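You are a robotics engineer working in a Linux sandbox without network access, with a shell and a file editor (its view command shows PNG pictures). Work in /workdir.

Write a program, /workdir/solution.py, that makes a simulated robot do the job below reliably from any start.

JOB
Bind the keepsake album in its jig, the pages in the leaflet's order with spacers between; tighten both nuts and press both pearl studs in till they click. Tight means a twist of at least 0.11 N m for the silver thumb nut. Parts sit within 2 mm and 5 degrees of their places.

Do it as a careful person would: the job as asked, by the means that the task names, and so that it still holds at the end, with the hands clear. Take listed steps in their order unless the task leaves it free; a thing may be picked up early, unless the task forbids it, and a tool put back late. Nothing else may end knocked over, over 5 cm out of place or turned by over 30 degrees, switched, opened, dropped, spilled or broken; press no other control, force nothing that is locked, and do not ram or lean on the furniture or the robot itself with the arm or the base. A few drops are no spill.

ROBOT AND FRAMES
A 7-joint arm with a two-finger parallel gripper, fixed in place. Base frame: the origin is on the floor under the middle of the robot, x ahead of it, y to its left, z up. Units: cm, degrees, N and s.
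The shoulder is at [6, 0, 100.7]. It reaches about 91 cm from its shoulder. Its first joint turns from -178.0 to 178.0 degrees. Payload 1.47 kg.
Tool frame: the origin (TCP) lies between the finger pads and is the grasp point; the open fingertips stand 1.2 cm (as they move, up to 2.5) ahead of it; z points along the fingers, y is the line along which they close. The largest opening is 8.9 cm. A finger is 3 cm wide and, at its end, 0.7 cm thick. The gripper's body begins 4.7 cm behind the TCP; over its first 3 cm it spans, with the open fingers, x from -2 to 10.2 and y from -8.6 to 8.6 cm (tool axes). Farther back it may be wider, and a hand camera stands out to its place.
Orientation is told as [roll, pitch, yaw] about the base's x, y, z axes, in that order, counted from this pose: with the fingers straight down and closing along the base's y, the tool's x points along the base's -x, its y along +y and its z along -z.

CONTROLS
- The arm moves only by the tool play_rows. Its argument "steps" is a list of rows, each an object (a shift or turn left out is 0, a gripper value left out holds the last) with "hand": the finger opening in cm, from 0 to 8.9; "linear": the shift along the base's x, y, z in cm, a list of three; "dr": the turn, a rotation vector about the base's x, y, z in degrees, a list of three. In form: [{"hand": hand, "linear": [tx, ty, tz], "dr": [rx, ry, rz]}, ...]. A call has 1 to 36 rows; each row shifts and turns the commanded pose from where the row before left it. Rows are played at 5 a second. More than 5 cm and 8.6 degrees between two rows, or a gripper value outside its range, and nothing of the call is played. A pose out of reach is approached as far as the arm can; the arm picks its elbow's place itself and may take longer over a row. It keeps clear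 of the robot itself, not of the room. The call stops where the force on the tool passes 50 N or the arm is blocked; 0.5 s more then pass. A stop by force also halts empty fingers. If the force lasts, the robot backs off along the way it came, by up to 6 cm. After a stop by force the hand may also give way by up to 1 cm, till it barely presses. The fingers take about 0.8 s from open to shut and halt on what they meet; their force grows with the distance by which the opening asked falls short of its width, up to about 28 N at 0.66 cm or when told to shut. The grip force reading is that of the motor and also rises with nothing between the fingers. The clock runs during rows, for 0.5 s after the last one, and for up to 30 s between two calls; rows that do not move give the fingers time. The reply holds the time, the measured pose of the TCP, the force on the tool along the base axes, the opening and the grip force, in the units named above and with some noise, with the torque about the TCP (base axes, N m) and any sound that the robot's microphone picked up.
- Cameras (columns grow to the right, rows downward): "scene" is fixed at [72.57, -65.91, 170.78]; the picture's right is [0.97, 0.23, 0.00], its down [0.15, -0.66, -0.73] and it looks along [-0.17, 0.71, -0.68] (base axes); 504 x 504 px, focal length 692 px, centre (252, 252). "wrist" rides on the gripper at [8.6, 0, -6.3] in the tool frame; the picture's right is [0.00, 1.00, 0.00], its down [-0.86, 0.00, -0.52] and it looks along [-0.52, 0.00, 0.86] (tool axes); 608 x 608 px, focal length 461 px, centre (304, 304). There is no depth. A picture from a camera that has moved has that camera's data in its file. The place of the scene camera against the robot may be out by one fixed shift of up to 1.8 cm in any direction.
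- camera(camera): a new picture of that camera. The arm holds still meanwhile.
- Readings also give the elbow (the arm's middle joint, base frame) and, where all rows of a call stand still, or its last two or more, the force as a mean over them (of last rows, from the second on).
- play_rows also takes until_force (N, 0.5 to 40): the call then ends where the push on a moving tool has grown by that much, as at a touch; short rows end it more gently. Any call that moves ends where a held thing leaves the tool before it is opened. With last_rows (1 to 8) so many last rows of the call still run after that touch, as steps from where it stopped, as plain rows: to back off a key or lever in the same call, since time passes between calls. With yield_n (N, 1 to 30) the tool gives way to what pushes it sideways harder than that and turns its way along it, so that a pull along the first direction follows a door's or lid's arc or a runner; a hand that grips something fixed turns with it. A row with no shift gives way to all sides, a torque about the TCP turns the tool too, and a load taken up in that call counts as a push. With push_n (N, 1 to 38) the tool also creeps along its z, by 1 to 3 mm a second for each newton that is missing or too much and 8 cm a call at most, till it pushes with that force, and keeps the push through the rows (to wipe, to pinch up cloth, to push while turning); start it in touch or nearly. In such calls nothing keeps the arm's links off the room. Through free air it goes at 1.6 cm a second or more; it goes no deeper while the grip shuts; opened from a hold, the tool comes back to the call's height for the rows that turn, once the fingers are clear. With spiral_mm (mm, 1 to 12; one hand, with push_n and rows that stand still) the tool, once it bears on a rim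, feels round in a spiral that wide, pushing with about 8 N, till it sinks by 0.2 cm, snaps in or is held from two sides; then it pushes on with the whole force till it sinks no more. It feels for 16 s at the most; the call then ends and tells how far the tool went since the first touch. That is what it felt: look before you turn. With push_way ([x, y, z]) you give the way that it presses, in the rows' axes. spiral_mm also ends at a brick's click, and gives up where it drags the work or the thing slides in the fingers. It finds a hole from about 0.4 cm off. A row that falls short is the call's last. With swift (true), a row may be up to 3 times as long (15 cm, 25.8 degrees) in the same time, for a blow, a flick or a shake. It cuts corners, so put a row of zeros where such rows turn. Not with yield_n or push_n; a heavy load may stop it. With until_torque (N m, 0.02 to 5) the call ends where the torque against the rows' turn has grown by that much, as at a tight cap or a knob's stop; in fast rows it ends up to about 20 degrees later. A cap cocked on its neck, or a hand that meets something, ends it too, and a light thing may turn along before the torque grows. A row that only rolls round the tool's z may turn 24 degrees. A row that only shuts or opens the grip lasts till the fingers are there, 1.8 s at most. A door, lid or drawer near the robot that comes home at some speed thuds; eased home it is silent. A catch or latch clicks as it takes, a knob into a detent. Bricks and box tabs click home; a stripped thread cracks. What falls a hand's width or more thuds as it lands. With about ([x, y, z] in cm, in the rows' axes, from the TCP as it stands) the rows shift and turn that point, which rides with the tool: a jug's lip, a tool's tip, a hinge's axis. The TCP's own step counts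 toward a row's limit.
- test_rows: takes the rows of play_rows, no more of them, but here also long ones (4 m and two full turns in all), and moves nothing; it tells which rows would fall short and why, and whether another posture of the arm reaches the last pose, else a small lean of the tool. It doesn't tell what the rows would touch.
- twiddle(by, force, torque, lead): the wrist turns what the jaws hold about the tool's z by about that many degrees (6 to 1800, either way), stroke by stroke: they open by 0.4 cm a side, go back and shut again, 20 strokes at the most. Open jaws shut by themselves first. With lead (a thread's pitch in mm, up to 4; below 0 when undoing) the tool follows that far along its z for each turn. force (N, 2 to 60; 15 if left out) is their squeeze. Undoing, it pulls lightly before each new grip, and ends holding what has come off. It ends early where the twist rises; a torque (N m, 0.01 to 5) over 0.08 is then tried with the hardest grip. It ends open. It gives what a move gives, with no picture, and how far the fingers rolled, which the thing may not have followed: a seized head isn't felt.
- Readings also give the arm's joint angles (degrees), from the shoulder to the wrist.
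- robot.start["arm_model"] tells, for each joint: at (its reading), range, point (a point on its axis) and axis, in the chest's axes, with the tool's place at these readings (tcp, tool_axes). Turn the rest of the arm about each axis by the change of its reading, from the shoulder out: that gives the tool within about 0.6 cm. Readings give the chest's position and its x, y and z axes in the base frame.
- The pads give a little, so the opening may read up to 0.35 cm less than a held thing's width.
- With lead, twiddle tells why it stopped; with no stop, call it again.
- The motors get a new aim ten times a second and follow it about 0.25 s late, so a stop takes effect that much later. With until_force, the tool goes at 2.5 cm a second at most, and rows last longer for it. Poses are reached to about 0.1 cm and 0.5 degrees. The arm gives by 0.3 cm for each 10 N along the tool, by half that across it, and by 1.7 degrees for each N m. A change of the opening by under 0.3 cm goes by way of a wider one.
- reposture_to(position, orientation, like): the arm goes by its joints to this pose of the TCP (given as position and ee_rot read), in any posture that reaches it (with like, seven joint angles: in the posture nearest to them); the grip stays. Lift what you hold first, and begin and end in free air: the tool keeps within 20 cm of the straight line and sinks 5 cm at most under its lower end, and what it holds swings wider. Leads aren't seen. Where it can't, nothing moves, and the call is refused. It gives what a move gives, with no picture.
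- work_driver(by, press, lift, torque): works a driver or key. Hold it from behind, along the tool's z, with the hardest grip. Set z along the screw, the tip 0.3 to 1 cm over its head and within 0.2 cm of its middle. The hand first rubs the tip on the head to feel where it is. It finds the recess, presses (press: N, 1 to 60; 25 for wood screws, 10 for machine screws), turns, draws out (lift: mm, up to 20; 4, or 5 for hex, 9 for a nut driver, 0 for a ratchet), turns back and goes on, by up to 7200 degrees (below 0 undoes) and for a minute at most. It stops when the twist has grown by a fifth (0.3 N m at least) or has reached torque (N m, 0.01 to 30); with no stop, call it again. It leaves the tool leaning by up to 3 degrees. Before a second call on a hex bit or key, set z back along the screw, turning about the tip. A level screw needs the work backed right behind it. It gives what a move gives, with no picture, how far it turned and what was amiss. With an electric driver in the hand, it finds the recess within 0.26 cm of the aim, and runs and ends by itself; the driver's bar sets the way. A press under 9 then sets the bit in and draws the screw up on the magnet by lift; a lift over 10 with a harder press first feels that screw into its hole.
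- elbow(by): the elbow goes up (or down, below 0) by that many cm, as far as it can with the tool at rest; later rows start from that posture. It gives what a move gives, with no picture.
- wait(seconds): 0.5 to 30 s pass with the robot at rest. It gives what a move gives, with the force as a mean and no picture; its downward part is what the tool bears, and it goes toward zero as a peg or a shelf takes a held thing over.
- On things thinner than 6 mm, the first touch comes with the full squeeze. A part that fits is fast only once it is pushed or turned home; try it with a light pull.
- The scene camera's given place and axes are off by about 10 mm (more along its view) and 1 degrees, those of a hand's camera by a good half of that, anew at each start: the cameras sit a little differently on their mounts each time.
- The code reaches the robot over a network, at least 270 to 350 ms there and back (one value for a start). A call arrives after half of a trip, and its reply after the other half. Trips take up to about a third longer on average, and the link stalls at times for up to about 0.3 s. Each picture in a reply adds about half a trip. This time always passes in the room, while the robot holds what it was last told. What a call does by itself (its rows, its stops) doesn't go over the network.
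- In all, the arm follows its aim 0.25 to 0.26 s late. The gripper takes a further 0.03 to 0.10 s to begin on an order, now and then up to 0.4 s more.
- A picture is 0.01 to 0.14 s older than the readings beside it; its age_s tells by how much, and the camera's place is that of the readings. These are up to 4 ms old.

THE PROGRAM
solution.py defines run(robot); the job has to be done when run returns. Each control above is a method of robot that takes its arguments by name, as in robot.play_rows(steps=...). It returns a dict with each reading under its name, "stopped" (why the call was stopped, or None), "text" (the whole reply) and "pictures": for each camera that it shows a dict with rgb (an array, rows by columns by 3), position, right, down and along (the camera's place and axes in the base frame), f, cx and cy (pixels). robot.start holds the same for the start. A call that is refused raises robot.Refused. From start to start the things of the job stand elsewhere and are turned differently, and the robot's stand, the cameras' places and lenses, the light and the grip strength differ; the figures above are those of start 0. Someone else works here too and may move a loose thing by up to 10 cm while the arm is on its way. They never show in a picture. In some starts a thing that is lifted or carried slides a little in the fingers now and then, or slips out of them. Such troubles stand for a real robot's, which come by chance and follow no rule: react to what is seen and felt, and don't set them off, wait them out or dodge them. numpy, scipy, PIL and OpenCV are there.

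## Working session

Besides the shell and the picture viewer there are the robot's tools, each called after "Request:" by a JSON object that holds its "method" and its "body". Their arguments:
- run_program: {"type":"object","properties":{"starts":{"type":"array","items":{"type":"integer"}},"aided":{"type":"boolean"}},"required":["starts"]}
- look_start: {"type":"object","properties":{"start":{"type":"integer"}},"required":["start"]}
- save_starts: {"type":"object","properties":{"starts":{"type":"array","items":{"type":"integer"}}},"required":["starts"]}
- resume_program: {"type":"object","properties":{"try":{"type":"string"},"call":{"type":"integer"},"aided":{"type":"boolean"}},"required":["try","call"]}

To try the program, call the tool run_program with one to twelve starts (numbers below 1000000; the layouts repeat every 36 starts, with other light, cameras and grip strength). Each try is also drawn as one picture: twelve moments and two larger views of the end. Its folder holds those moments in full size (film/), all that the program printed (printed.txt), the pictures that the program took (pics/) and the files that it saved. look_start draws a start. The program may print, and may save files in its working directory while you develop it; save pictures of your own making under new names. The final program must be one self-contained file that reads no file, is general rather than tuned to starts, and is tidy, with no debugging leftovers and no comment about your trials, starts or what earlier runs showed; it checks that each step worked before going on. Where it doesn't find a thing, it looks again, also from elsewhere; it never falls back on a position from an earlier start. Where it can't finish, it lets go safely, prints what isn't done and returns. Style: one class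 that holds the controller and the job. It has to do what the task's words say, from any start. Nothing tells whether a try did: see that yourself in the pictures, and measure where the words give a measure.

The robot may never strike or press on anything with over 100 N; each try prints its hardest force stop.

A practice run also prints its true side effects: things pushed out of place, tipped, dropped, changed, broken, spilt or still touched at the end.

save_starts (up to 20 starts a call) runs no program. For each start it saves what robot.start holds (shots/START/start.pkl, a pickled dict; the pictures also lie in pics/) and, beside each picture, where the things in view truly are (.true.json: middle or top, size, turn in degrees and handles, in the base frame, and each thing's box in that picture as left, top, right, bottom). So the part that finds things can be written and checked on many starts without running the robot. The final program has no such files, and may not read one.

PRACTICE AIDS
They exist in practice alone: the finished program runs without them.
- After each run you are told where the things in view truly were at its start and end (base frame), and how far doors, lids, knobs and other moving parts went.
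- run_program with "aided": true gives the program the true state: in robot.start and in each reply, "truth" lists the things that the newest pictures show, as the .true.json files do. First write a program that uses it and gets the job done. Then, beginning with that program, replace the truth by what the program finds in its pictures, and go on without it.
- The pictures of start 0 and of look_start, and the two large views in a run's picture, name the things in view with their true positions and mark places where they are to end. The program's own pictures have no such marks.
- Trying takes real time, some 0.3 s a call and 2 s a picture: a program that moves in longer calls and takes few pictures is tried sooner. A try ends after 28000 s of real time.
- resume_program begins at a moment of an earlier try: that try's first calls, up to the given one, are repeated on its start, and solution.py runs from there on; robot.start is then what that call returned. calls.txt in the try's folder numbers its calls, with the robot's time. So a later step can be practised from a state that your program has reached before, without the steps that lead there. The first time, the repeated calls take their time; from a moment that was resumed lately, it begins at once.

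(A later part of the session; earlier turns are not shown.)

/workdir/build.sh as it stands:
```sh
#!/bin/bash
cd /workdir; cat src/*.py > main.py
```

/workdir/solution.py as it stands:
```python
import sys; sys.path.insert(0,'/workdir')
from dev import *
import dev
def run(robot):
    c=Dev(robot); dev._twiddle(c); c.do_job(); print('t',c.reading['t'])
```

```bash
cd /workdir; cat src/00_head.py src/01_const.py src/10_arm.py
```

```text
"""Binds the keepsake album: spacers and pages onto the posts, the cover, two nuts, two studs.

Lengths are in cm and angles in degrees. Poses are 4 x 4 matrices in the base frame. The frame of
a flat part lies in the middle of its upper face, with x along it and y toward its post holes.
The frame of a nut or a stud lies in the middle of its cylinder, with z up through its top.
"""
import re
from contextlib import suppress
from itertools import chain, islice, product
from types import SimpleNamespace as Record

import cv2
import numpy as np
from scipy.ndimage import gaussian_filter1d
from scipy.optimize import least_squares, linear_sum_assignment
from scipy.spatial.transform import Rotation

X, Y, Z = np.eye(3)
CUBE = np.array(list(product((-1.0, 1.0), repeat=3)))


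def pose(axes=np.eye(3), place=(0, 0, 0)):
    matrix = np.eye(4)
    matrix[:3, :3], matrix[:3, 3] = axes, place
    return matrix


def shift(x=0, y=0, z=0):
    return pose(place=(x, y, z))


def turn(vector):
    """The rotation matrix of a rotation vector."""
    return cv2.Rodrigues(np.radians(np.asarray(vector, float)))[0]


def turn_between(axes, goal):
    return Rotation.from_matrix(goal[:3, :3] @ axes[:3, :3].T).as_rotvec(degrees=True)


def nudge(frame, step):
    """The frame after a turn (step[:3]) and a shift (step[3:]) in its own axes."""
    return frame @ pose(turn(step[:3]), step[3:6])


def carry(frame, points):
    return np.asarray(points, float) @ frame[:3, :3].T + frame[:3, 3]


def local(frame, points):
    return (np.asarray(points, float) - frame[:3, 3]) @ frame[:3, :3]


def moved(frame, vector):
    return pose(frame[:3, :3], frame[:3, 3] + vector)


def length(vector):
    return np.linalg.norm(vector, axis=-1)


def unit(vector):
    return vector / np.maximum(length(vector), 1e-9)[..., None]


def bearing(vector):
    return np.degrees(np.arctan2(vector[..., 1], vector[..., 0]))


def angle(one, other):
    return np.degrees(np.arccos(np.clip(np.sum(unit(one) * unit(other), -1), -1, 1)))


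def swing(start, goal):
    """The shortest rotation vector that takes one direction to another."""
    return unit(np.cross(start, goal)) * angle(start, goal)


def crossing(eyes, points):
    """The place nearest to the lines from the eyes through the points."""
    rays = unit(np.subtract(points, eyes))
    across = np.eye(3) - rays[:, :, None] * rays[:, None]
    return np.linalg.lstsq(across.sum(0), np.einsum("nij,nj->i", across, eyes), rcond=None)[0]


def lattice(*axes):
    return np.array(list(product(*axes)), float)


def box(frame, *spans):
    """A box, as a pose whose axes are its half edges. A single number spans both ways."""
    spans = np.array([span if np.ndim(span) else (-span, span) for span in spans], float)
    return frame @ pose(np.diag(np.ptp(spans, axis=1) / 2), spans.mean(1))


def corners(solid):
    return carry(solid, CUBE)


def gap(ones, others):
    """The least gap between two lists of boxes, by their separating axes; below 0 they overlap."""
    one, other = (np.swapaxes(np.array(boxes)[:, :3], 1, 2) for boxes in (ones, others))
    one, other = np.broadcast_arrays(one[:, None], other[None])
    edges = np.concatenate([one[..., :3, :], other[..., :3, :]], -2)
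    crossed = np.cross(one[..., :3, None, :], other[..., None, :3, :]).reshape(*one.shape[:2], 9, 3)
    axes = unit(np.concatenate([edges, crossed + (0, 0, 1e-7)], -2))
    apart = abs(axes @ (one - other)[..., 3, :, None])[..., 0]
    return (apart - abs(axes @ np.swapaxes(edges, -1, -2)).sum(-1)).max(-1).min()


# The robot.
DOWN = np.diag([-1.0, 1.0, -1.0])
SHOULDER = np.array([6.0, 0.0, 100.7])
UPPER_ARM, FOREARM, WRIST_OFFSET, HAND_LENGTH = 29.77, 35.12, 7.6, 24.7
FOREARM_SKEW, FOLDED_SPAN = 12.75, 17.0
CAMERA_MOUNT = pose(np.array([[0, 1, 0], [-0.856, 0, -0.517], [-0.517, 0, 0.856]]).T,
                    (8.64, 0, -6.35))
WIDE_OPEN, FINGER_HALF_WIDTH, SHALLOW = 8.9, 1.48, 0.25
USUAL_TABLE_HEIGHT = 75.0
HOME = {"position": [40, 22, 106], "orientation": [0, 0, -45], "like": [33, -5, 0, 105, 0, 75, -100]}
STRAIGHT = {"position": [58, 34, 122], "orientation": [70, 0, -57], "like": [33, 0, 0, 110, 0, 0, -90]}

# The kit. Colours are log R/G and log B/G.
PAGE_LENGTH, PAGE_WIDTH, ORNAMENT = 11.0, 5.2, 0.4
POST_X, POST_Y, POST_TOP, BACK_COVER_TOP = 3.6, 1.9, 5.7, 1.0
SPINE_TOP, FORE_EDGE_TOP = 4.79, 5.07
POST_PROUD, NUT_LEAD, NUT_TORQUE, TIGHT_ENOUGH = 0.83, 0.8, 0.17, 0.135
STUD_X, STUD_Y = 3.9, -0.9
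BUTTON_X, BUTTON_Y, BUTTON_RADIUS, BUTTON_EYE = 3.5, -0.7, 1.05, 0.26
TABLE_COLOUR, BROWN, WHITE = (0.05, -0.15), (0.32, -0.3), (0.03, -0.05)
PAGE_COLOURS = {"pink": (0.33, 0.06), "yellow": (0.14, -0.86), "green": (-0.34, -0.45),
                "blue": (-0.35, 0.28), "purple": (0.27, 0.41)}
FACE_GRID = lattice(np.linspace(-0.45, 0.45, 15), np.linspace(-0.4, 0.4, 9), (0,))


def plate(name, colour, size, holes=(), relief=0.0, rails=()):
    """A flat kind of thing; its holes come in mirrored pairs, each as x, y and radius.

    Its outline has points on the upper edges, the way out of the plate at each, and the number of
    the side that each lies on; the holes are side 4.
    """
    half, rows = np.array(size) / 2, []
    holes = [(side * x, y, radius) for x, y, radius in holes for side in (-1, 1)]
    for side, (along, out) in enumerate(((X, Y), (X, -Y), (Y, X), (Y, -X))):
        rows += [(*(share * along * (half - 0.35) + out * half), *out, side)
                 for share in np.linspace(-1, 1, 24 if side < 2 else 12)]
    for (x, y, radius), yaw in product(holes, range(0, 360, 30)):
        rows.append((*((x, y, 0) + radius * turn(Z * yaw)[0]), *-turn(Z * yaw)[0], 4))
    rows = np.array(rows)
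    return Record(name=name, flat=True, colour=np.array(colour), size=2 * half, width=size[1],
                  spans=(half[0], half[1], (-size[2], relief)), rails=rails, holes=holes,
                  outline=rows[:, :3], outward=rows[:, 3:6], sides=rows[:, 6].astype(int))


def turned(name, profile, rims, brass=(0, 0)):
    """A round kind of thing, by its profile and its sharp rims, each as radius and height.

    Its skin has points on the surface with their normals; it is brass between two heights.
    """
    profile, rows = np.array(profile, float), []
    for low, high in zip(profile, profile[1:]):
        count = int(length(high - low) / 0.1) + 1
        rows += [(*(low + (high - low) * (k + 0.5) / count), *unit(high - low)[::-1] * (1, -1)) for k in range(count)]
    rows, radius = np.array(rows), profile[:, 0].max()
    spokes = np.array([turn(Z * yaw)[0] for yaw in range(0, 360, 8)])
    return Record(name=name, flat=False, width=2 * radius, profile=profile, meridian=rows, brass=brass,
                  spans=(radius, radius, (profile[0, 1], profile[-1, 1])),
                  rims=np.concatenate([r * spokes + z * Z for r, z in rims]),
                  skin=np.concatenate([r * spokes[::4] + z * Z for r, z, _, _ in rows[::2]]))


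def new_part(kind, frame, doubt):
    """A loose part. Its doubt is 0 after a close look, more after a far one, and infinite once it is handled."""
    return Record(kind=kind, frame=frame, doubt=doubt, done=False, grip=None, fumbles=0)


PAGES = [plate(name + " page", colour, (PAGE_LENGTH, PAGE_WIDTH, 0.2), [(POST_X, POST_Y, 0.29)], ORNAMENT)
         for name, colour in PAGE_COLOURS.items()]
COVER = plate("front cover", (0.81, 0.04), (PAGE_LENGTH, PAGE_WIDTH, 0.4),
              [(POST_X, POST_Y, 0.29), (STUD_X, STUD_Y, 0.22)])
SPACER = plate("spacer", WHITE, (PAGE_LENGTH, 1.4, 0.4), [(POST_X, 0, 0.29)])
NUT = turned("thumb nut", [(0, -0.65), (0.53, -0.65), (0.53, -0.45), (0.87, -0.45), (0.87, 0.45), (0, 0.45)],
             [(0.87, 0.45), (0.87, -0.45), (0.25, 0.45), (0.53, -0.65), (0.25, -0.65)])
POST = turned("post", [(0, -0.7), (0.24, -0.7), (0.24, -0.07), (0.18, 0), (0, 0)], [(0.18, 0)])
STUD = turned("pearl stud", [(0, -0.75), (0.18, -0.75), (0.18, -0.35), (0.75, -0.35), (0.75, 0.35), (0.67, 0.35),
                             (0.6, 0.52), (0.45, 0.65), (0.25, 0.72), (0, 0.75)],
              [(0.72, 0.35), (0.72, -0.35), (0.17, -0.72)], brass=(-1, 0.36))
PAGE_REST = plate("page rest", BROWN, (25.0, 23.6, 0.8), rails=(-11.2, -2.35, 2.35, 11.2))
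SPACER_REST = plate("spacer rest", BROWN, (17.8, 23.6, 0.8), rails=(0.8, 5.2))
RAIL, RAIL_TOP = plate("rail", BROWN, (8.0, 2.8, 0.8)), 1.65
TILE = plate("tile", WHITE, (NUT.width, NUT.width, 0.6))
LEAFLET = plate("leaflet", WHITE, (42.0, 29.7, 0.0))
LEAFLET_SLOPE, LEAFLET_FOOT = 59.5, 1.0

# Where to look for parts, as x and y from the jig and the camera's distance.
SURVEY = ((-22, -4, 38), (-26, 14, 34), (0, -3, 34), (28, -3, 40), (42, 6, 40))
OVERVIEW_DISTANCE = 36
HOOK_PULL, FORK_OPENING, FORK_SKEW = 3.5, 8.6, 47
BESIDE = (0, 0.36)
PROBES = (((0, 0), (0, 0), (0.12, 0), (-0.12, 0)), ((0, 0), (0, 0.12), (0, -0.12), (0.22, 0), (-0.22, 0)),
          ((0.12, 0.12), (-0.12, -0.12), (0.12, -0.12), (-0.12, 0.12)))
MAP_HALF, MAP_SCALE = (60, 40), 2


class Unfinished(Exception):
    """A step of the job cannot be done."""


class AlbumBinder:
    """The controller of the arm and its hand camera, and the job that they do."""

    def __init__(self, robot):
        self.robot = robot
        self.reading = self.tool = self.aim = None
        self.asked = WIDE_OPEN
        self.mount = CAMERA_MOUNT
        self.tint = np.zeros(3, np.float32)
        self.jig = self.album = self.overview = None
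        self.table = USUAL_TABLE_HEIGHT
        self.fixtures = {}
        self.tabletop = 0
        self.parts, self.missed, self.failed_pinches = [], [], []
        self.held = self.pinched_at = self.rest_home = None
        self.clicks = 0
        self.note(robot.start)

    # ---------------------------------------------------------------- the arm

    def note(self, reply, aim=None):
        """Keeps a reply's readings, and the commanded pose as long as the arm follows it."""
        self.reading = reply
        self.listen(reply)
        axes = Rotation.from_euler("xyz", reply["ee_rot"], degrees=True).as_matrix()
        self.tool = pose(axes @ DOWN, reply["position"])
        follows = (aim is not None and not reply["stopped"]
                   and length(aim[:3, 3] - self.tool[:3, 3]) < 0.5
                   and length(turn_between(aim, self.tool)) < 1.2)
        self.aim = aim if follows else self.tool
        return reply

    def listen(self, reply):
        """Counts the clicks that the microphone picks up; a pop tells that one of them is undone."""
        for sound in re.findall("snap|click|pop", str(reply.get("heard"))):
            self.clicks = max(0, self.clicks - 1) if sound == "pop" else self.clicks + 1
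        return reply

    def play(self, path, hand=None, step=4.0, rest=1, **options):
        """Goes through the poses in straight lines and returns why it stopped, if it did.

        The fingers narrow to the opening before the way, or widen to it after the way.
        """
        rows, last = [], self.aim
        for goal in path:
            way, rotation = goal[:3, 3] - last[:3, 3], turn_between(last, goal)
            count = int(max(1, np.ceil(length(way) / step), np.ceil(length(rotation) / 8.4)))
            rows += [({"linear": list(way / count), "dr": list(rotation / count)},
                      pose(turn(rotation * k / count) @ last[:3, :3], last[:3, 3] + way * k / count))
                     for k in range(1, count + 1)]
            last = goal
        if hand is not None:
            change, self.asked = {"hand": float(hand)}, hand
            rows = [(change, self.aim), *rows] if hand < self.reading["opening"] else [*rows, (change, last)]
        rows += [({}, last)] * rest
        for first in range(0, len(rows), 36):
            steps, aims = zip(*rows[first:first + 36])
            if self.note(self.robot.play_rows(steps=list(steps), **options), aims[-1])["stopped"]:
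                break
        return self.reading["stopped"]

    def set_hand(self, opening):
        self.play([], hand=opening, rest=2)

    def go_home(self):
        """Takes up a sound posture high over the table, if need be by way of the arm held out straight."""
        for way in ([HOME], [STRAIGHT, HOME], [{**STRAIGHT, "like": self.reading["joint angles"]}, STRAIGHT, HOME]):
            with suppress(self.robot.Refused):
                for posture in way:
                    self.note(self.robot.reposture_to(**posture))
                return

    def twisted(self):
        """Whether the shoulder or the wrist has flipped over, which leaves little room to their stops."""
        joints = self.reading["joint angles"]
        return abs(joints[2]) > 110 or joints[5] < -20

    def mind_elbow(self):
        """Raises the elbow where it has sagged aside, since that winds the shoulder toward its stop."""
        if abs(self.reading["joint angles"][2]) > 30:
            self.note(self.robot.elbow(by=20))
            self.play([])

    def corrected(self, goal):
        """The pose to command so that the arm's present lag puts the tool at the goal."""
        return pose(turn(turn_between(self.tool, self.aim)) @ goal[:3, :3],
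                    goal[:3, 3] + self.aim[:3, 3] - self.tool[:3, 3])

    @staticmethod
    def posture(tool):
        """The arm at this pose: its spare reach, its wrist and forearm, and whether the wrist is at ease.

        The elbow stays up, unless the arm is nearly stretched: then it goes where it reaches farthest.
        """
        along = tool[:3, 2]
        heel = tool[:3, 3] - HAND_LENGTH * along
        forearm = unit(heel - SHOULDER)
        for _ in range(4):
            back = -unit(forearm - (forearm @ along) * along)
            wrist = heel + WRIST_OFFSET * back
            span = length(wrist - SHOULDER)
            cosine = (span ** 2 + FOREARM ** 2 - UPPER_ARM ** 2) / (2 * span * FOREARM)
            dip = np.degrees(np.arccos(min(cosine, 1))) + FOREARM_SKEW
            line = unit(wrist - SHOULDER)
            forearm = turn(unit(np.cross(Z, line)) * dip) @ line
            spare = UPPER_ARM + FOREARM - span
            if spare < 6:
                break
        twist, bend = angle(np.cross(along, forearm), np.cross(forearm, Z)), angle(forearm, along)
        easy = (twist < 100 and 14 < bend < 150 or spare < 6 and bend < 25) and abs(bearing(-back @ tool[:3, :3])) < 160
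        return Record(spare=min(spare, span - FOLDED_SPAN), wrist=wrist, forearm=forearm, easy=easy)

    def reaches(self, tool, spare=0.6):
        arm = self.posture(tool)
        return arm.spare > spare and arm.easy

    @staticmethod
    def tool_axes(yaw, lean=0, roll=0):
        """Fingers down, turned by yaw; a lean swings the fingertips toward the camera's side."""
        return turn(Z * yaw) @ DOWN @ turn(Y * lean) @ turn(X * roll)
```

```bash
cd /workdir; ./build.sh; grep -v "self.dbg" main.py > solution.py; python -c "import ast;ast.parse(open('solution.py').read())"; grep -n "dbg\|open(\|pickle\|truth" solution.py; wc solution.py; cp solution.py fallback2.py; grep -n "_twiddle" -A12 dev.py | head -40; grep -n "def ease_to" -A22 src/*.py
```

```text
  1875  12845 105972 solution.py
46:    _twiddle(c)
47:def _twiddle(c):
48-    base=c.robot.twiddle
49-    def f(**k):
50-        r=base(**k); say(f"{r['t']:.0f} twiddle {local(c.jig,r['position'])} {extra(r)[-170:]}"); return r
51-    c.robot.twiddle=f
52-def save(c,name):
53-    """keep the controller's state, to go on with resume_program"""
54-    d={k:v for k,v in vars(c).items() if k not in('robot','reading') and not callable(v)}
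55-    pickle.dump(d,open(name+'.state','wb')); print('SAVED',name,'t',c.reading['t'])
56-def restore(robot,path):
57-    r=robot.wait(seconds=0.5); c=Dev(Record(start=r)); c.robot=robot; d=pickle.load(open('/workdir/runs/'+path+'.state','rb')); vars(c).update(d)
58-    for p in c.parts: p.kind=KINDS[p.kind.name]
59-    c.note(r,d['aim']); return c
src/45_pick.py:4:    def ease_to(self, goal, heights, touch=2.5):
src/45_pick.py-5-        """Comes down on a pose by stages, making good the arm's lag; tells whether it was stopped."""
src/45_pick.py-6-        return any(self.play([self.corrected(moved(goal, height * Z))], step=0.2, rest=2, until_force=touch)
src/45_pick.py-7-                   for height in heights)
src/45_pick.py-8-
src/45_pick.py-9-    def plate_pinches(self, part):
src/45_pick.py-10-        """Ways to pinch a plate across its width, square to it or with the fingertips level.
src/45_pick.py-11-
src/45_pick.py-12-        Each way is its cost, its depth and the tool's pose.
src/45_pick.py-13-        """
src/45_pick.py-14-        kind, roll = part.kind, np.degrees(np.arcsin(part.frame[2, 1]))
src/45_pick.py-15-        offsets = (0, 0.8, -0.8, 1.6, -1.6, 2.5, 3.5) + (-2.5, -3.5, 4.7, -4.7) * (kind is SPACER)
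src/45_pick.py-16-        for slant, side in product((roll,) if kind is SPACER or abs(roll) < 3 else (0, roll), (0, 180)):
src/45_pick.py-17-            stand = nudge(part.frame, (-slant, 0, 0, 0, 0, 0))
src/45_pick.py-18-            slant = abs(slant) * (kind is not SPACER)
src/45_pick.py-19-            stand = nudge(stand, (0, 0, side, 0, 0, -kind.width / 2 * np.sin(np.radians(slant))))
src/45_pick.py-20-            for lean in (0, 7, -7, 14, -14, 22, -22, 30, 38, 46, 53, 58):
src/45_pick.py-21-                axes = self.tool_axes(0, lean)
src/45_pick.py-22-                for offset, depth in product(offsets, (0.55, 0.45, 0.35, 0.28, 0.2, 0.14)):
src/45_pick.py-23-                    tips = (offset, 0, FINGER_HALF_WIDTH * abs(axes[2, 0]) - depth)
src/45_pick.py-24-                    yield (abs(lean) / 10 + 0.7 * abs(offset) + slant / 4 - 5 * depth, depth,
src/45_pick.py-25-                           stand @ pose(axes, tips - self.fingertip(kind.width) * axes[:, 2]))
src/45_pick.py-26-
```

Request:
{"method": "run_program", "body": {"starts": [1010,1011,1012,1013,1014,1015,1016,1017,1018,1019,1020,1021]}}

```text
start 1010: the program ran to its end; ended at 1491 s after 537 calls; force stops 0; side effects: none; picture: runs/051_start1010/film.png
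truly, at the start (base frame, cm): spacer strip middle [34.5, 22.8, 75.8], turned -44.0 degrees; pink page middle [74.5, -4.2, 75.9], turned -47.0 degrees; spacer strip middle [37.2, 25.7, 75.8], turned -44.0 degrees; yellow page middle [71.2, 11.4, 75.9], turned -47.0 degrees; spacer strip middle [40.0, 28.6, 75.8], turned -44.0 degrees; green page middle [66.5, -10.1, 75.9], turned 170.0 degrees; spacer strip middle [42.8, 31.5, 75.8], turned -44.0 degrees; blue page middle [65.2, 5.8, 75.9], turned -47.0 degrees; spacer strip middle [45.5, 34.4, 75.8], turned -44.0 degrees; purple page middle [58.9, -1.8, 75.5], turned 28.0 degrees; spacer strip middle [48.3, 37.3, 75.8], turned -44.0 degrees; front cover middle [89.7, -2.2, 74.6], turned 108.0 degrees; silver thumb nut middle [35.6, 46.5, 74.5], turned -20.0 degrees; pearl stud middle [60.2, 28.5, 74.8], turned -163.0 degrees; silver thumb nut middle [42.7, 50.3, 74.5], turned -178.0 degrees; pearl stud middle [24.6, 32.3, 74.8], turned -30.0 degrees
truly, at the end (base frame, cm): pink page middle [55.8, 21.6, 75.7], turned -45.0 degrees; spacer strip middle [57.2, 22.9, 75.8], turned -45.0 degrees; yellow page middle [55.9, 21.5, 76.3], turned -45.0 degrees; green page middle [55.9, 21.6, 76.9], turned -45.0 degrees; spacer strip middle [57.2, 22.9, 77.0], turned -45.0 degrees; blue page middle [55.8, 21.5, 77.6], turned -45.0 degrees; purple page middle [55.8, 21.6, 78.2], turned -45.0 degrees; spacer strip middle [57.2, 22.9, 78.2], turned -45.0 degrees; front cover middle [55.8, 21.6, 78.7], turned -45.0 degrees; silver thumb nut middle [54.7, 25.5, 79.4], turned -100.0 degrees; pearl stud middle [58.0, 18.2, 79.4], turned -89.0 degrees; silver thumb nut middle [59.7, 20.4, 79.4], turned 86.0 degrees; pearl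 stud middle [52.5, 23.8, 79.4], turned 59.0 degrees; spacer rest middle [39.2, 32.2, 74.8], turned -44.0 degrees; back cover middle [55.9, 21.6, 77.2], turned -45.0 degrees; album leaflet middle [72.1, 33.7, 87.3], turned -45.0 degrees
The album is bound.

start 1011: the program ran to its end; ended at 1487 s after 516 calls; force stops 0; side effects: none; picture: runs/051_start1011/film.png
truly, at the start (base frame, cm): spacer strip middle [30.8, 34.0, 75.8], turned -45.0 degrees; pink page middle [74.2, 3.9, 75.9], turned -41.0 degrees; spacer strip middle [33.6, 36.8, 75.8], turned -45.0 degrees; yellow page middle [69.2, 18.9, 75.9], turned -41.0 degrees; spacer strip middle [36.4, 39.7, 75.8], turned -45.0 degrees; green page middle [68.8, -2.4, 75.9], turned -41.0 degrees; spacer strip middle [39.2, 42.5, 75.8], turned -45.0 degrees; blue page middle [63.8, 12.7, 75.9], turned -41.0 degrees; spacer strip middle [42.1, 45.3, 75.8], turned -45.0 degrees; purple page middle [58.5, 6.5, 75.9], turned -41.0 degrees; spacer strip middle [44.9, 48.2, 75.8], turned -45.0 degrees; front cover middle [85.1, 17.2, 74.2], turned 126.0 degrees; silver thumb nut middle [38.9, 25.9, 74.5], turned 150.0 degrees; pearl stud middle [55.5, 39.6, 74.8], turned 160.0 degrees; silver thumb nut middle [26.4, 49.8, 74.5], turned 89.0 degrees; pearl stud middle [45.2, 56.5, 74.8], turned -162.0 degrees
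truly, at the end (base frame, cm): pink page middle [52.3, 32.3, 75.7], turned -45.0 degrees; spacer strip middle [53.7, 33.6, 75.8], turned -45.0 degrees; yellow page middle [52.3, 32.3, 76.3], turned -45.0 degrees; green page middle [52.3, 32.3, 76.9], turned -45.0 degrees; blue page middle [52.3, 32.3, 77.6], turned -46.0 degrees; purple page middle [52.3, 32.3, 78.2], turned -45.0 degrees; front cover middle [52.3, 32.3, 78.7], turned -46.0 degrees; silver thumb nut middle [51.1, 36.2, 79.4], turned 50.0 degrees; pearl stud middle [49.0, 34.5, 79.4], turned -124.0 degrees; silver thumb nut middle [56.2, 31.1, 79.4], turned -54.0 degrees; pearl stud middle [54.4, 28.9, 79.4], turned 92.0 degrees; back cover middle [52.3, 32.3, 77.2], turned -45.0 degrees; spacer rest middle [35.6, 43.3, 74.8], turned -45.0 degrees; album leaflet middle [68.6, 44.3, 87.3], turned -45.0 degrees; page rest middle [68.9, 8.4, 74.8], turned -41.0 degrees
The album is bound.

start 1012: the program ran to its end; ended at 1471 s after 544 calls; force stops 0; side effects: none; picture: runs/051_start1012/film.png
truly, at the start (base frame, cm): spacer strip middle [30.8, 41.1, 75.8], turned -45.0 degrees; pink page middle [70.7, 14.4, 75.9], turned -44.0 degrees; spacer strip middle [33.6, 43.9, 75.8], turned -45.0 degrees; yellow page middle [66.5, 29.7, 75.9], turned -44.0 degrees; spacer strip middle [36.4, 46.7, 75.8], turned -45.0 degrees; green page middle [65.0, 8.4, 75.9], turned -44.0 degrees; spacer strip middle [39.2, 49.6, 75.8], turned -45.0 degrees; blue page middle [60.8, 23.8, 75.9], turned -44.0 degrees; spacer strip middle [42.1, 52.4, 75.8], turned -45.0 degrees; purple page middle [50.9, 19.9, 75.9], turned 97.0 degrees; spacer strip middle [44.9, 55.2, 75.8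], turned -45.0 degrees; front cover middle [83.8, 20.1, 75.2], turned 71.0 degrees; silver thumb nut middle [41.1, 32.2, 74.5], turned -111.0 degrees; pearl stud middle [53.6, 48.3, 74.8], turned -122.0 degrees; silver thumb nut middle [23.5, 52.4, 74.5], turned -13.0 degrees; pearl stud middle [24.1, 41.2, 74.8], turned 91.0 degrees
truly, at the end (base frame, cm): pink page middle [52.4, 39.3, 75.7], turned -45.0 degrees; yellow page middle [52.4, 39.4, 76.3], turned -44.0 degrees; green page middle [52.4, 39.3, 77.0], turned -45.0 degrees; blue page middle [52.3, 39.3, 77.6], turned -45.0 degrees; purple page middle [52.3, 39.3, 78.2], turned -45.0 degrees; front cover middle [52.3, 39.3, 78.7], turned -45.0 degrees; silver thumb nut middle [51.1, 43.2, 79.5], turned -165.0 degrees; pearl stud middle [54.4, 35.9, 79.3], turned -60.0 degrees; silver thumb nut middle [56.3, 38.1, 79.5], turned 13.0 degrees; pearl stud middle [48.9, 41.4, 79.3], turned 91.0 degrees; back cover middle [52.4, 39.3, 77.2], turned -45.0 degrees; page rest middle [65.7, 19.1, 74.8], turned -44.0 degrees; spacer rest middle [35.6, 50.3, 74.8], turned -45.0 degrees
The album is bound.

start 1013: the program ran to its end; ended at 1329 s after 480 calls; force stops 0; side effects: none; picture: runs/051_start1013/film.png
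truly, at the start (base frame, cm): spacer strip middle [30.8, 26.9, 75.8], turned -45.0 degrees; pink page middle [71.6, 0.2, 75.9], turned -45.0 degrees; spacer strip middle [33.6, 29.8, 75.8], turned -45.0 degrees; yellow page middle [67.8, 15.6, 75.9], turned -45.0 degrees; spacer strip middle [36.4, 32.6, 75.8], turned -45.0 degrees; green page middle [65.8, -5.6, 75.9], turned -45.0 degrees; spacer strip middle [39.2, 35.4, 75.8], turned -45.0 degrees; blue page middle [62.0, 9.8, 75.9], turned -45.0 degrees; spacer strip middle [42.1, 38.3, 75.8], turned -45.0 degrees; purple page middle [56.2, 4.0, 75.9], turned -45.0 degrees; spacer strip middle [44.9, 41.1, 75.8], turned -45.0 degrees; front cover middle [79.1, 7.4, 75.8], turned -66.0 degrees; silver thumb nut middle [46.0, 58.3, 74.5], turned -34.0 degrees; pearl stud middle [51.0, 14.2, 74.8], turned 143.0 degrees; silver thumb nut middle [41.1, 16.1, 74.5], turned -96.0 degrees
truly, at the end (base frame, cm): pink page middle [52.3, 25.1, 75.7], turned -45.0 degrees; yellow page middle [52.3, 25.2, 76.3], turned -44.0 degrees; green page middle [52.3, 25.2, 76.9], turned -44.0 degrees; blue page middle [52.3, 25.2, 77.6], turned -45.0 degrees; purple page middle [52.3, 25.2, 78.2], turned -45.0 degrees; front cover middle [52.3, 25.2, 78.7], turned -45.0 degrees; silver thumb nut middle [56.2, 24.0, 79.4], turned -138.0 degrees; pearl stud middle [54.5, 21.9, 79.4], turned 114.0 degrees; silver thumb nut middle [51.1, 29.0, 79.4], turned 130.0 degrees; pearl stud middle [48.9, 27.4, 79.4], turned -69.0 degrees; back cover middle [52.3, 25.2, 77.2], turned -44.0 degrees; spacer rest middle [35.6, 36.2, 74.8], turned -45.0 degrees; album leaflet middle [67.1, 38.0, 87.3], turned -46.0 degrees; page rest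 middle [66.8, 5.0, 74.8], turned -45.0 degrees
The album is bound.

start 1014: the program ran to its end; ended at 1795 s after 683 calls; force stops 0; side effects: none; picture: runs/051_start1014/film.png
truly, at the start (base frame, cm): spacer strip middle [32.7, 37.1, 75.8], turned -41.0 degrees; pink page middle [76.2, 9.1, 75.9], turned -45.0 degrees; spacer strip middle [35.3, 40.1, 75.8], turned -41.0 degrees; yellow page middle [72.3, 24.5, 75.9], turned -45.0 degrees; spacer strip middle [37.9, 43.1, 75.8], turned -41.0 degrees; green page middle [70.4, 3.3, 75.9], turned -45.0 degrees; spacer strip middle [40.5, 46.2, 75.8], turned -41.0 degrees; blue page middle [66.6, 18.7, 75.9], turned -45.0 degrees; spacer strip middle [43.2, 49.2, 75.8], turned -41.0 degrees; purple page middle [56.4, 15.6, 75.9], turned 165.0 degrees; spacer strip middle [45.8, 52.2, 75.8], turned -41.0 degrees; front cover middle [88.5, 16.1, 75.1], turned -20.0 degrees; silver thumb nut middle [53.6, 65.7, 74.5], turned 115.0 degrees; pearl stud middle [44.3, 26.2, 74.8], turned -15.0 degrees; silver thumb nut middle [45.4, 32.8, 74.5], turned 2.0 degrees; pearl stud middle [40.0, 30.1, 74.8], turned 113.0 degrees
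truly, at the end (base frame, cm): pink page middle [55.9, 35.8, 75.7], turned -44.0 degrees; yellow page middle [55.8, 35.8, 76.3], turned -44.0 degrees; green page middle [55.8, 35.8, 76.9], turned -44.0 degrees; blue page middle [55.8, 35.8, 77.6], turned -45.0 degrees; purple page middle [55.8, 35.8, 78.2], turned -44.0 degrees; front cover middle [55.9, 35.9, 78.7], turned -45.0 degrees; silver thumb nut middle [59.8, 34.6, 79.4], turned 54.0 degrees; pearl stud middle [58.0, 32.5, 79.4], turned 16.0 degrees; silver thumb nut middle [54.6, 39.7, 79.4], turned -102.0 degrees; pearl stud middle [52.5, 38.0, 79.4], turned 147.0 degrees; back cover middle [55.9, 35.8, 77.2], turned -44.0 degrees; spacer rest middle [36.9, 46.7, 74.8], turned -41.0 degrees
The album is bound.

start 1015: the program ran to its end; ended at 1381 s after 511 calls; force stops 0; side effects: none; picture: runs/051_start1015/film.png
truly, at the start (base frame, cm): spacer strip middle [27.2, 30.5, 75.8], turned -45.0 degrees; pink page middle [69.8, 2.1, 75.9], turned -46.0 degrees; spacer strip middle [30.0, 33.3, 75.8], turned -45.0 degrees; yellow page middle [66.2, 17.6, 75.9], turned -46.0 degrees; spacer strip middle [32.9, 36.1, 75.8], turned -45.0 degrees; green page middle [63.9, -3.6, 75.9], turned -46.0 degrees; spacer strip middle [35.7, 39.0, 75.8], turned -45.0 degrees; blue page middle [60.3, 11.8, 75.9], turned -46.0 degrees; spacer strip middle [38.5, 41.8, 75.8], turned -45.0 degrees; purple page middle [54.4, 6.1, 75.9], turned -46.0 degrees; spacer strip middle [41.4, 44.6, 75.8], turned -45.0 degrees; front cover middle [82.6, 1.6, 75.1], turned 132.0 degrees; silver thumb nut middle [39.4, 20.9, 74.5], turned -98.0 degrees; pearl stud middle [36.9, 26.2, 74.8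], turned 67.0 degrees; silver thumb nut middle [43.8, 56.3, 74.5], turned -103.0 degrees; pearl stud middle [39.3, 29.0, 74.8], turned -98.0 degrees
truly, at the end (base frame, cm): pink page middle [48.8, 28.7, 75.7], turned -45.0 degrees; yellow page middle [48.8, 28.8, 76.3], turned -45.0 degrees; green page middle [48.7, 28.8, 76.9], turned -45.0 degrees; blue page middle [48.8, 28.8, 77.6], turned -45.0 degrees; purple page middle [48.8, 28.8, 78.2], turned -45.0 degrees; front cover middle [48.8, 28.8, 78.7], turned -45.0 degrees; silver thumb nut middle [47.6, 32.6, 79.4], turned -170.0 degrees; pearl stud middle [45.4, 30.9, 79.4], turned 96.0 degrees; silver thumb nut middle [52.7, 27.6, 79.4], turned 63.0 degrees; pearl stud middle [50.9, 25.4, 79.4], turned -66.0 degrees; back cover middle [48.8, 28.7, 77.2], turned -45.0 degrees; spacer rest middle [32.1, 39.7, 74.8], turned -45.0 degrees; album leaflet middle [65.0, 40.7, 87.3], turned -45.0 degrees; page rest middle [65.0, 7.0, 74.8], turned -46.0 degrees
The album is bound.

start 1016: the program ran to its end; ended at 1583 s after 577 calls; force stops 0; side effects: none; picture: runs/051_start1016/film.png
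truly, at the start (base frame, cm): spacer strip middle [23.7, 34.0, 75.8], turned -45.0 degrees; pink page middle [67.2, 4.0, 75.9], turned -47.0 degrees; spacer strip middle [26.5, 36.8, 75.8], turned -45.0 degrees; yellow page middle [64.0, 19.6, 75.9], turned -47.0 degrees; spacer strip middle [29.3, 39.7, 75.8], turned -45.0 degrees; green page middle [61.2, -1.5, 75.9], turned -47.0 degrees; spacer strip middle [32.2, 42.5, 75.8], turned -45.0 degrees; blue page middle [58.0, 14.0, 75.9], turned -47.0 degrees; spacer strip middle [35.0, 45.3, 75.8], turned -45.0 degrees; purple page middle [51.9, 8.4, 75.9], turned -47.0 degrees; spacer strip middle [37.8, 48.2, 75.8], turned -45.0 degrees; front cover middle [82.9, 8.5, 75.1], turned -161.0 degrees; silver thumb nut middle [41.6, 17.9, 74.5], turned -82.0 degrees; pearl stud middle [16.7, 36.3, 74.8], turned 37.0 degrees; pearl stud middle [15.7, 46.6, 74.8], turned -93.0 degrees; page rest middle [62.6, 9.0, 74.8], turned -47.0 degrees
truly, at the end (base frame, cm): pink page middle [45.2, 32.2, 75.7], turned -44.0 degrees; yellow page middle [45.2, 32.2, 76.3], turned -45.0 degrees; green page middle [45.2, 32.3, 76.9], turned -45.0 degrees; blue page middle [45.2, 32.3, 77.6], turned -45.0 degrees; purple page middle [45.2, 32.3, 78.2], turned -45.0 degrees; front cover middle [45.2, 32.3, 78.7], turned -45.0 degrees; silver thumb nut middle [44.0, 36.1, 79.4], turned 109.0 degrees; pearl stud middle [41.9, 34.4, 79.4], turned 35.0 degrees; silver thumb nut middle [49.1, 31.1, 79.4], turned -71.0 degrees; pearl stud middle [47.4, 28.9, 79.4], turned 161.0 degrees; back cover middle [45.2, 32.2, 77.2], turned -45.0 degrees; album leaflet middle [61.5, 44.2, 87.3], turned -45.0 degrees; spacer rest middle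 [28.6, 43.3, 74.8], turned -45.0 degrees; page rest middle [62.6, 9.0, 74.8], turned -47.0 degrees
The album is bound.

start 1017: the program ran to its end; ended at 1455 s after 539 calls; force stops 0; side effects: none; picture: runs/051_start1017/film.png
truly, at the start (base frame, cm): spacer strip middle [30.8, 34.0, 75.8], turned -45.0 degrees; pink page middle [70.4, 8.3, 75.9], turned -48.0 degrees; spacer strip middle [33.6, 36.8, 75.8], turned -45.0 degrees; yellow page middle [67.3, 23.9, 75.9], turned -48.0 degrees; spacer strip middle [36.4, 39.7, 75.8], turned -45.0 degrees; green page middle [64.3, 2.8, 75.9], turned -48.0 degrees; spacer strip middle [39.2, 42.5, 75.8], turned -45.0 degrees; blue page middle [61.2, 18.4, 75.9], turned -48.0 degrees; spacer strip middle [42.1, 45.3, 75.8], turned -45.0 degrees; purple page middle [55.2, 12.9, 75.9], turned -48.0 degrees; spacer strip middle [44.9, 48.2, 75.8], turned -45.0 degrees; front cover middle [80.2, 15.4, 75.4], turned 136.0 degrees; silver thumb nut middle [43.9, 21.0, 74.5], turned -98.0 degrees; pearl stud middle [19.7, 38.9, 74.8], turned -117.0 degrees; silver thumb nut middle [48.7, 22.8, 74.5], turned -97.0 degrees; pearl stud middle [37.5, 24.0, 74.8], turned -2.0 degrees
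truly, at the end (base frame, cm): pink page middle [52.3, 32.3, 75.7], turned -45.0 degrees; yellow page middle [52.3, 32.3, 76.3], turned -45.0 degrees; green page middle [52.3, 32.3, 76.9], turned -45.0 degrees; blue page middle [52.3, 32.3, 77.6], turned -45.0 degrees; purple page middle [52.3, 32.4, 78.2], turned -45.0 degrees; front cover middle [52.3, 32.3, 78.7], turned -45.0 degrees; silver thumb nut middle [51.1, 36.2, 79.4], turned 100.0 degrees; pearl stud middle [54.5, 29.0, 79.4], turned -117.0 degrees; silver thumb nut middle [56.2, 31.1, 79.4], turned 88.0 degrees; pearl stud middle [48.9, 34.5, 79.4], turned 29.0 degrees; back cover middle [52.3, 32.3, 77.2], turned -45.0 degrees; spacer rest middle [35.6, 43.3, 74.8], turned -45.0 degrees; page rest middle [65.7, 13.5, 74.8], turned -48.0 degrees; album leaflet middle [68.6, 44.3, 87.3], turned -45.0 degrees
The album is bound.

start 1018: the program ran to its end; ended at 1526 s after 574 calls; force stops 0; side effects: none; picture: runs/051_start1018/film.png
truly, at the start (base frame, cm): spacer strip middle [36.6, 25.6, 75.8], turned -50.0 degrees; pink page middle [80.7, -1.5, 75.9], turned -44.0 degrees; spacer strip middle [39.7, 28.2, 75.8], turned -50.0 degrees; yellow page middle [76.6, 13.9, 75.9], turned -44.0 degrees; spacer strip middle [42.7, 30.8, 75.8], turned -50.0 degrees; green page middle [75.7, -9.0, 75.9], turned 161.0 degrees; spacer strip middle [45.8, 33.4, 75.8], turned -50.0 degrees; blue page middle [70.9, 7.9, 75.9], turned -44.0 degrees; spacer strip middle [48.8, 36.0, 75.8], turned -50.0 degrees; purple page middle [64.9, -0.2, 75.5], turned -145.0 degrees; spacer strip middle [51.9, 38.6, 75.8], turned -50.0 degrees; front cover middle [91.6, 6.8, 75.2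], turned -134.0 degrees; silver thumb nut middle [55.6, 60.6, 74.5], turned -42.0 degrees; pearl stud middle [31.8, 42.0, 74.8], turned -161.0 degrees; silver thumb nut middle [27.2, 36.6, 74.5], turned -76.0 degrees; pearl stud middle [63.2, 31.5, 74.8], turned -148.0 degrees
truly, at the end (base frame, cm): pink page middle [59.4, 25.1, 75.7], turned -45.0 degrees; spacer strip middle [60.7, 26.5, 75.8], turned -45.0 degrees; yellow page middle [59.4, 25.2, 76.3], turned -45.0 degrees; green page middle [59.4, 25.2, 76.9], turned -45.0 degrees; blue page middle [59.4, 25.2, 77.6], turned -45.0 degrees; purple page middle [59.4, 25.2, 78.2], turned -45.0 degrees; front cover middle [59.4, 25.2, 78.7], turned -45.0 degrees; silver thumb nut middle [63.3, 24.0, 79.4], turned -175.0 degrees; pearl stud middle [56.0, 27.4, 79.4], turned -129.0 degrees; silver thumb nut middle [58.2, 29.1, 79.4], turned -173.0 degrees; pearl stud middle [61.6, 21.9, 79.4], turned -120.0 degrees; spacer rest middle [42.2, 34.5, 74.8], turned -50.0 degrees; back cover middle [59.4, 25.2, 77.2], turned -45.0 degrees; album leaflet middle [75.6, 37.2, 87.3], turned -45.0 degrees
The album is bound.

start 1019: the program ran to its end; ended at 1391 s after 489 calls; force stops 0; side effects: none; picture: runs/051_start1019/film.png
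truly, at the start (base frame, cm): spacer strip middle [30.8, 26.9, 75.8], turned -45.0 degrees; pink page middle [73.7, -1.5, 75.9], turned -46.0 degrees; spacer strip middle [33.6, 29.8, 75.8], turned -45.0 degrees; yellow page middle [70.2, 14.0, 75.9], turned -46.0 degrees; spacer strip middle [36.4, 32.6, 75.8], turned -45.0 degrees; green page middle [66.9, -7.8, 75.9], turned 121.0 degrees; spacer strip middle [39.2, 35.4, 75.8], turned -45.0 degrees; blue page middle [62.4, 9.3, 75.7], turned -50.0 degrees; spacer strip middle [42.1, 38.3, 75.8], turned -45.0 degrees; purple page middle [56.4, 3.1, 75.7], turned 141.0 degrees; spacer strip middle [44.9, 41.1, 75.8], turned -45.0 degrees; front cover middle [87.2, -0.5, 75.2], turned 165.0 degrees; silver thumb nut middle [48.1, 11.5, 74.5], turned 72.0 degrees; pearl stud middle [27.0, 41.8, 74.8], turned -31.0 degrees; silver thumb nut middle [38.2, 17.0, 74.5], turned 116.0 degrees; pearl stud middle [19.6, 31.1, 74.8], turned -117.0 degrees
truly, at the end (base frame, cm): spacer strip middle [53.6, 26.5, 75.2], turned -45.0 degrees; pink page middle [52.3, 25.2, 75.7], turned -45.0 degrees; yellow page middle [52.3, 25.1, 76.3], turned -45.0 degrees; green page middle [52.3, 25.2, 76.9], turned -45.0 degrees; blue page middle [52.3, 25.2, 77.6], turned -45.0 degrees; purple page middle [52.3, 25.2, 78.2], turned -45.0 degrees; front cover middle [52.3, 25.2, 78.7], turned -45.0 degrees; silver thumb nut middle [56.2, 24.0, 79.4], turned -96.0 degrees; pearl stud middle [54.4, 21.8, 79.4], turned 60.0 degrees; silver thumb nut middle [51.1, 29.1, 79.4], turned 44.0 degrees; pearl stud middle [48.9, 27.4, 79.4], turned -118.0 degrees; back cover middle [52.3, 25.2, 77.2], turned -45.0 degrees; spacer rest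 middle [35.6, 36.2, 74.8], turned -45.0 degrees; album leaflet middle [68.6, 37.2, 87.3], turned -45.0 degrees
The album is bound.

start 1020: the program ran to its end; ended at 1628 s after 667 calls; force stops 0; side effects: none; picture: runs/051_start1020/film.png
truly, at the start (base frame, cm): spacer strip middle [27.2, 23.4, 75.8], turned -45.0 degrees; pink page middle [69.2, -3.5, 75.9], turned -42.0 degrees; spacer strip middle [30.0, 26.2, 75.8], turned -45.0 degrees; yellow page middle [64.4, 11.6, 75.9], turned -42.0 degrees; spacer strip middle [32.9, 29.1, 75.8], turned -45.0 degrees; green page middle [63.7, -9.7, 75.9], turned -42.0 degrees; spacer strip middle [35.7, 31.9, 75.8], turned -45.0 degrees; blue page middle [59.0, 5.5, 75.9], turned -42.0 degrees; spacer strip middle [38.5, 34.7, 75.8], turned -45.0 degrees; purple page middle [53.6, -0.6, 75.9], turned -42.0 degrees; spacer strip middle [41.4, 37.6, 75.8], turned -45.0 degrees; front cover middle [82.4, 1.1, 75.4], turned 6.0 degrees; silver thumb nut middle [42.8, 8.1, 74.5], turned -50.0 degrees; pearl stud middle [21.6, 22.9, 74.8], turned -150.0 degrees; silver thumb nut middle [25.0, 42.4, 74.5], turned 26.0 degrees; pearl stud middle [19.5, 26.8, 74.8], turned -96.0 degrees
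truly, at the end (base frame, cm): spacer strip middle [50.1, 23.0, 75.2], turned -45.0 degrees; pink page middle [48.8, 21.6, 75.7], turned -45.0 degrees; spacer strip middle [50.1, 23.0, 75.8], turned -45.0 degrees; yellow page middle [48.8, 21.6, 76.3], turned -44.0 degrees; spacer strip middle [50.1, 23.0, 76.4], turned -44.0 degrees; green page middle [48.8, 21.6, 76.9], turned -44.0 degrees; blue page middle [48.8, 21.7, 77.6], turned -45.0 degrees; purple page middle [48.8, 21.7, 78.2], turned -45.0 degrees; spacer strip middle [50.1, 23.0, 78.2], turned -45.0 degrees; front cover middle [48.8, 21.7, 78.7], turned -45.0 degrees; silver thumb nut middle [47.6, 25.5, 79.4], turned 179.0 degrees; pearl stud middle [45.4, 23.9, 79.4], turned -121.0 degrees; silver thumb nut middle [52.7, 20.5, 79.4], turned -122.0 degrees; pearl stud middle [51.0, 18.4, 79.4], turned -95.0 degrees; back cover middle [48.8, 21.7, 77.2], turned -45.0 degrees; spacer rest middle [32.1, 32.7, 74.8], turned -45.0 degrees
The album is bound.

start 1021: the program ran to its end; ended at 1351 s after 498 calls; force stops 0; side effects: none; picture: runs/051_start1021/film.png
truly, at the start (base frame, cm): spacer strip middle [30.8, 34.0, 75.8], turned -45.0 degrees; pink page middle [73.8, 3.7, 75.9], turned -45.0 degrees; spacer strip middle [33.6, 36.8, 75.8], turned -45.0 degrees; yellow page middle [70.1, 19.1, 75.9], turned -45.0 degrees; spacer strip middle [36.4, 39.7, 75.8], turned -45.0 degrees; green page middle [68.0, -2.1, 75.9], turned -45.0 degrees; spacer strip middle [39.2, 42.5, 75.8], turned -45.0 degrees; blue page middle [64.3, 13.3, 75.9], turned -45.0 degrees; spacer strip middle [42.1, 45.3, 75.8], turned -45.0 degrees; purple page middle [58.4, 7.6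, 75.9], turned -45.0 degrees; spacer strip middle [44.9, 48.2, 75.8], turned -45.0 degrees; front cover middle [85.0, 15.8, 74.6], turned -118.0 degrees; silver thumb nut middle [50.5, 17.7, 74.5], turned -66.0 degrees; pearl stud middle [22.1, 37.6, 74.8], turned 132.0 degrees; silver thumb nut middle [41.9, 22.6, 74.5], turned 2.0 degrees; pearl stud middle [19.1, 43.7, 74.8], turned 88.0 degrees
truly, at the end (base frame, cm): pink page middle [52.3, 32.3, 75.7], turned -45.0 degrees; yellow page middle [52.3, 32.3, 76.3], turned -45.0 degrees; green page middle [52.3, 32.3, 77.0], turned -45.0 degrees; spacer strip middle [53.6, 33.6, 77.1], turned -45.0 degrees; blue page middle [52.3, 32.3, 77.6], turned -45.0 degrees; purple page middle [52.3, 32.3, 78.2], turned -45.0 degrees; front cover middle [52.3, 32.3, 78.7], turned -45.0 degrees; silver thumb nut middle [56.2, 31.1, 79.5], turned 99.0 degrees; pearl stud middle [48.9, 34.4, 79.3], turned 132.0 degrees; silver thumb nut middle [51.1, 36.2, 79.5], turned -154.0 degrees; pearl stud middle [54.4, 28.9, 79.3], turned 88.0 degrees; back cover middle [52.3, 32.3, 77.2], turned -45.0 degrees; spacer rest middle [35.6, 43.3, 74.8], turned -45.0 degrees; album leaflet middle [68.6, 44.3, 87.3], turned -45.0 degrees; page rest middle [69.0, 8.5, 74.8], turned -45.0 degrees
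The album is bound.
```

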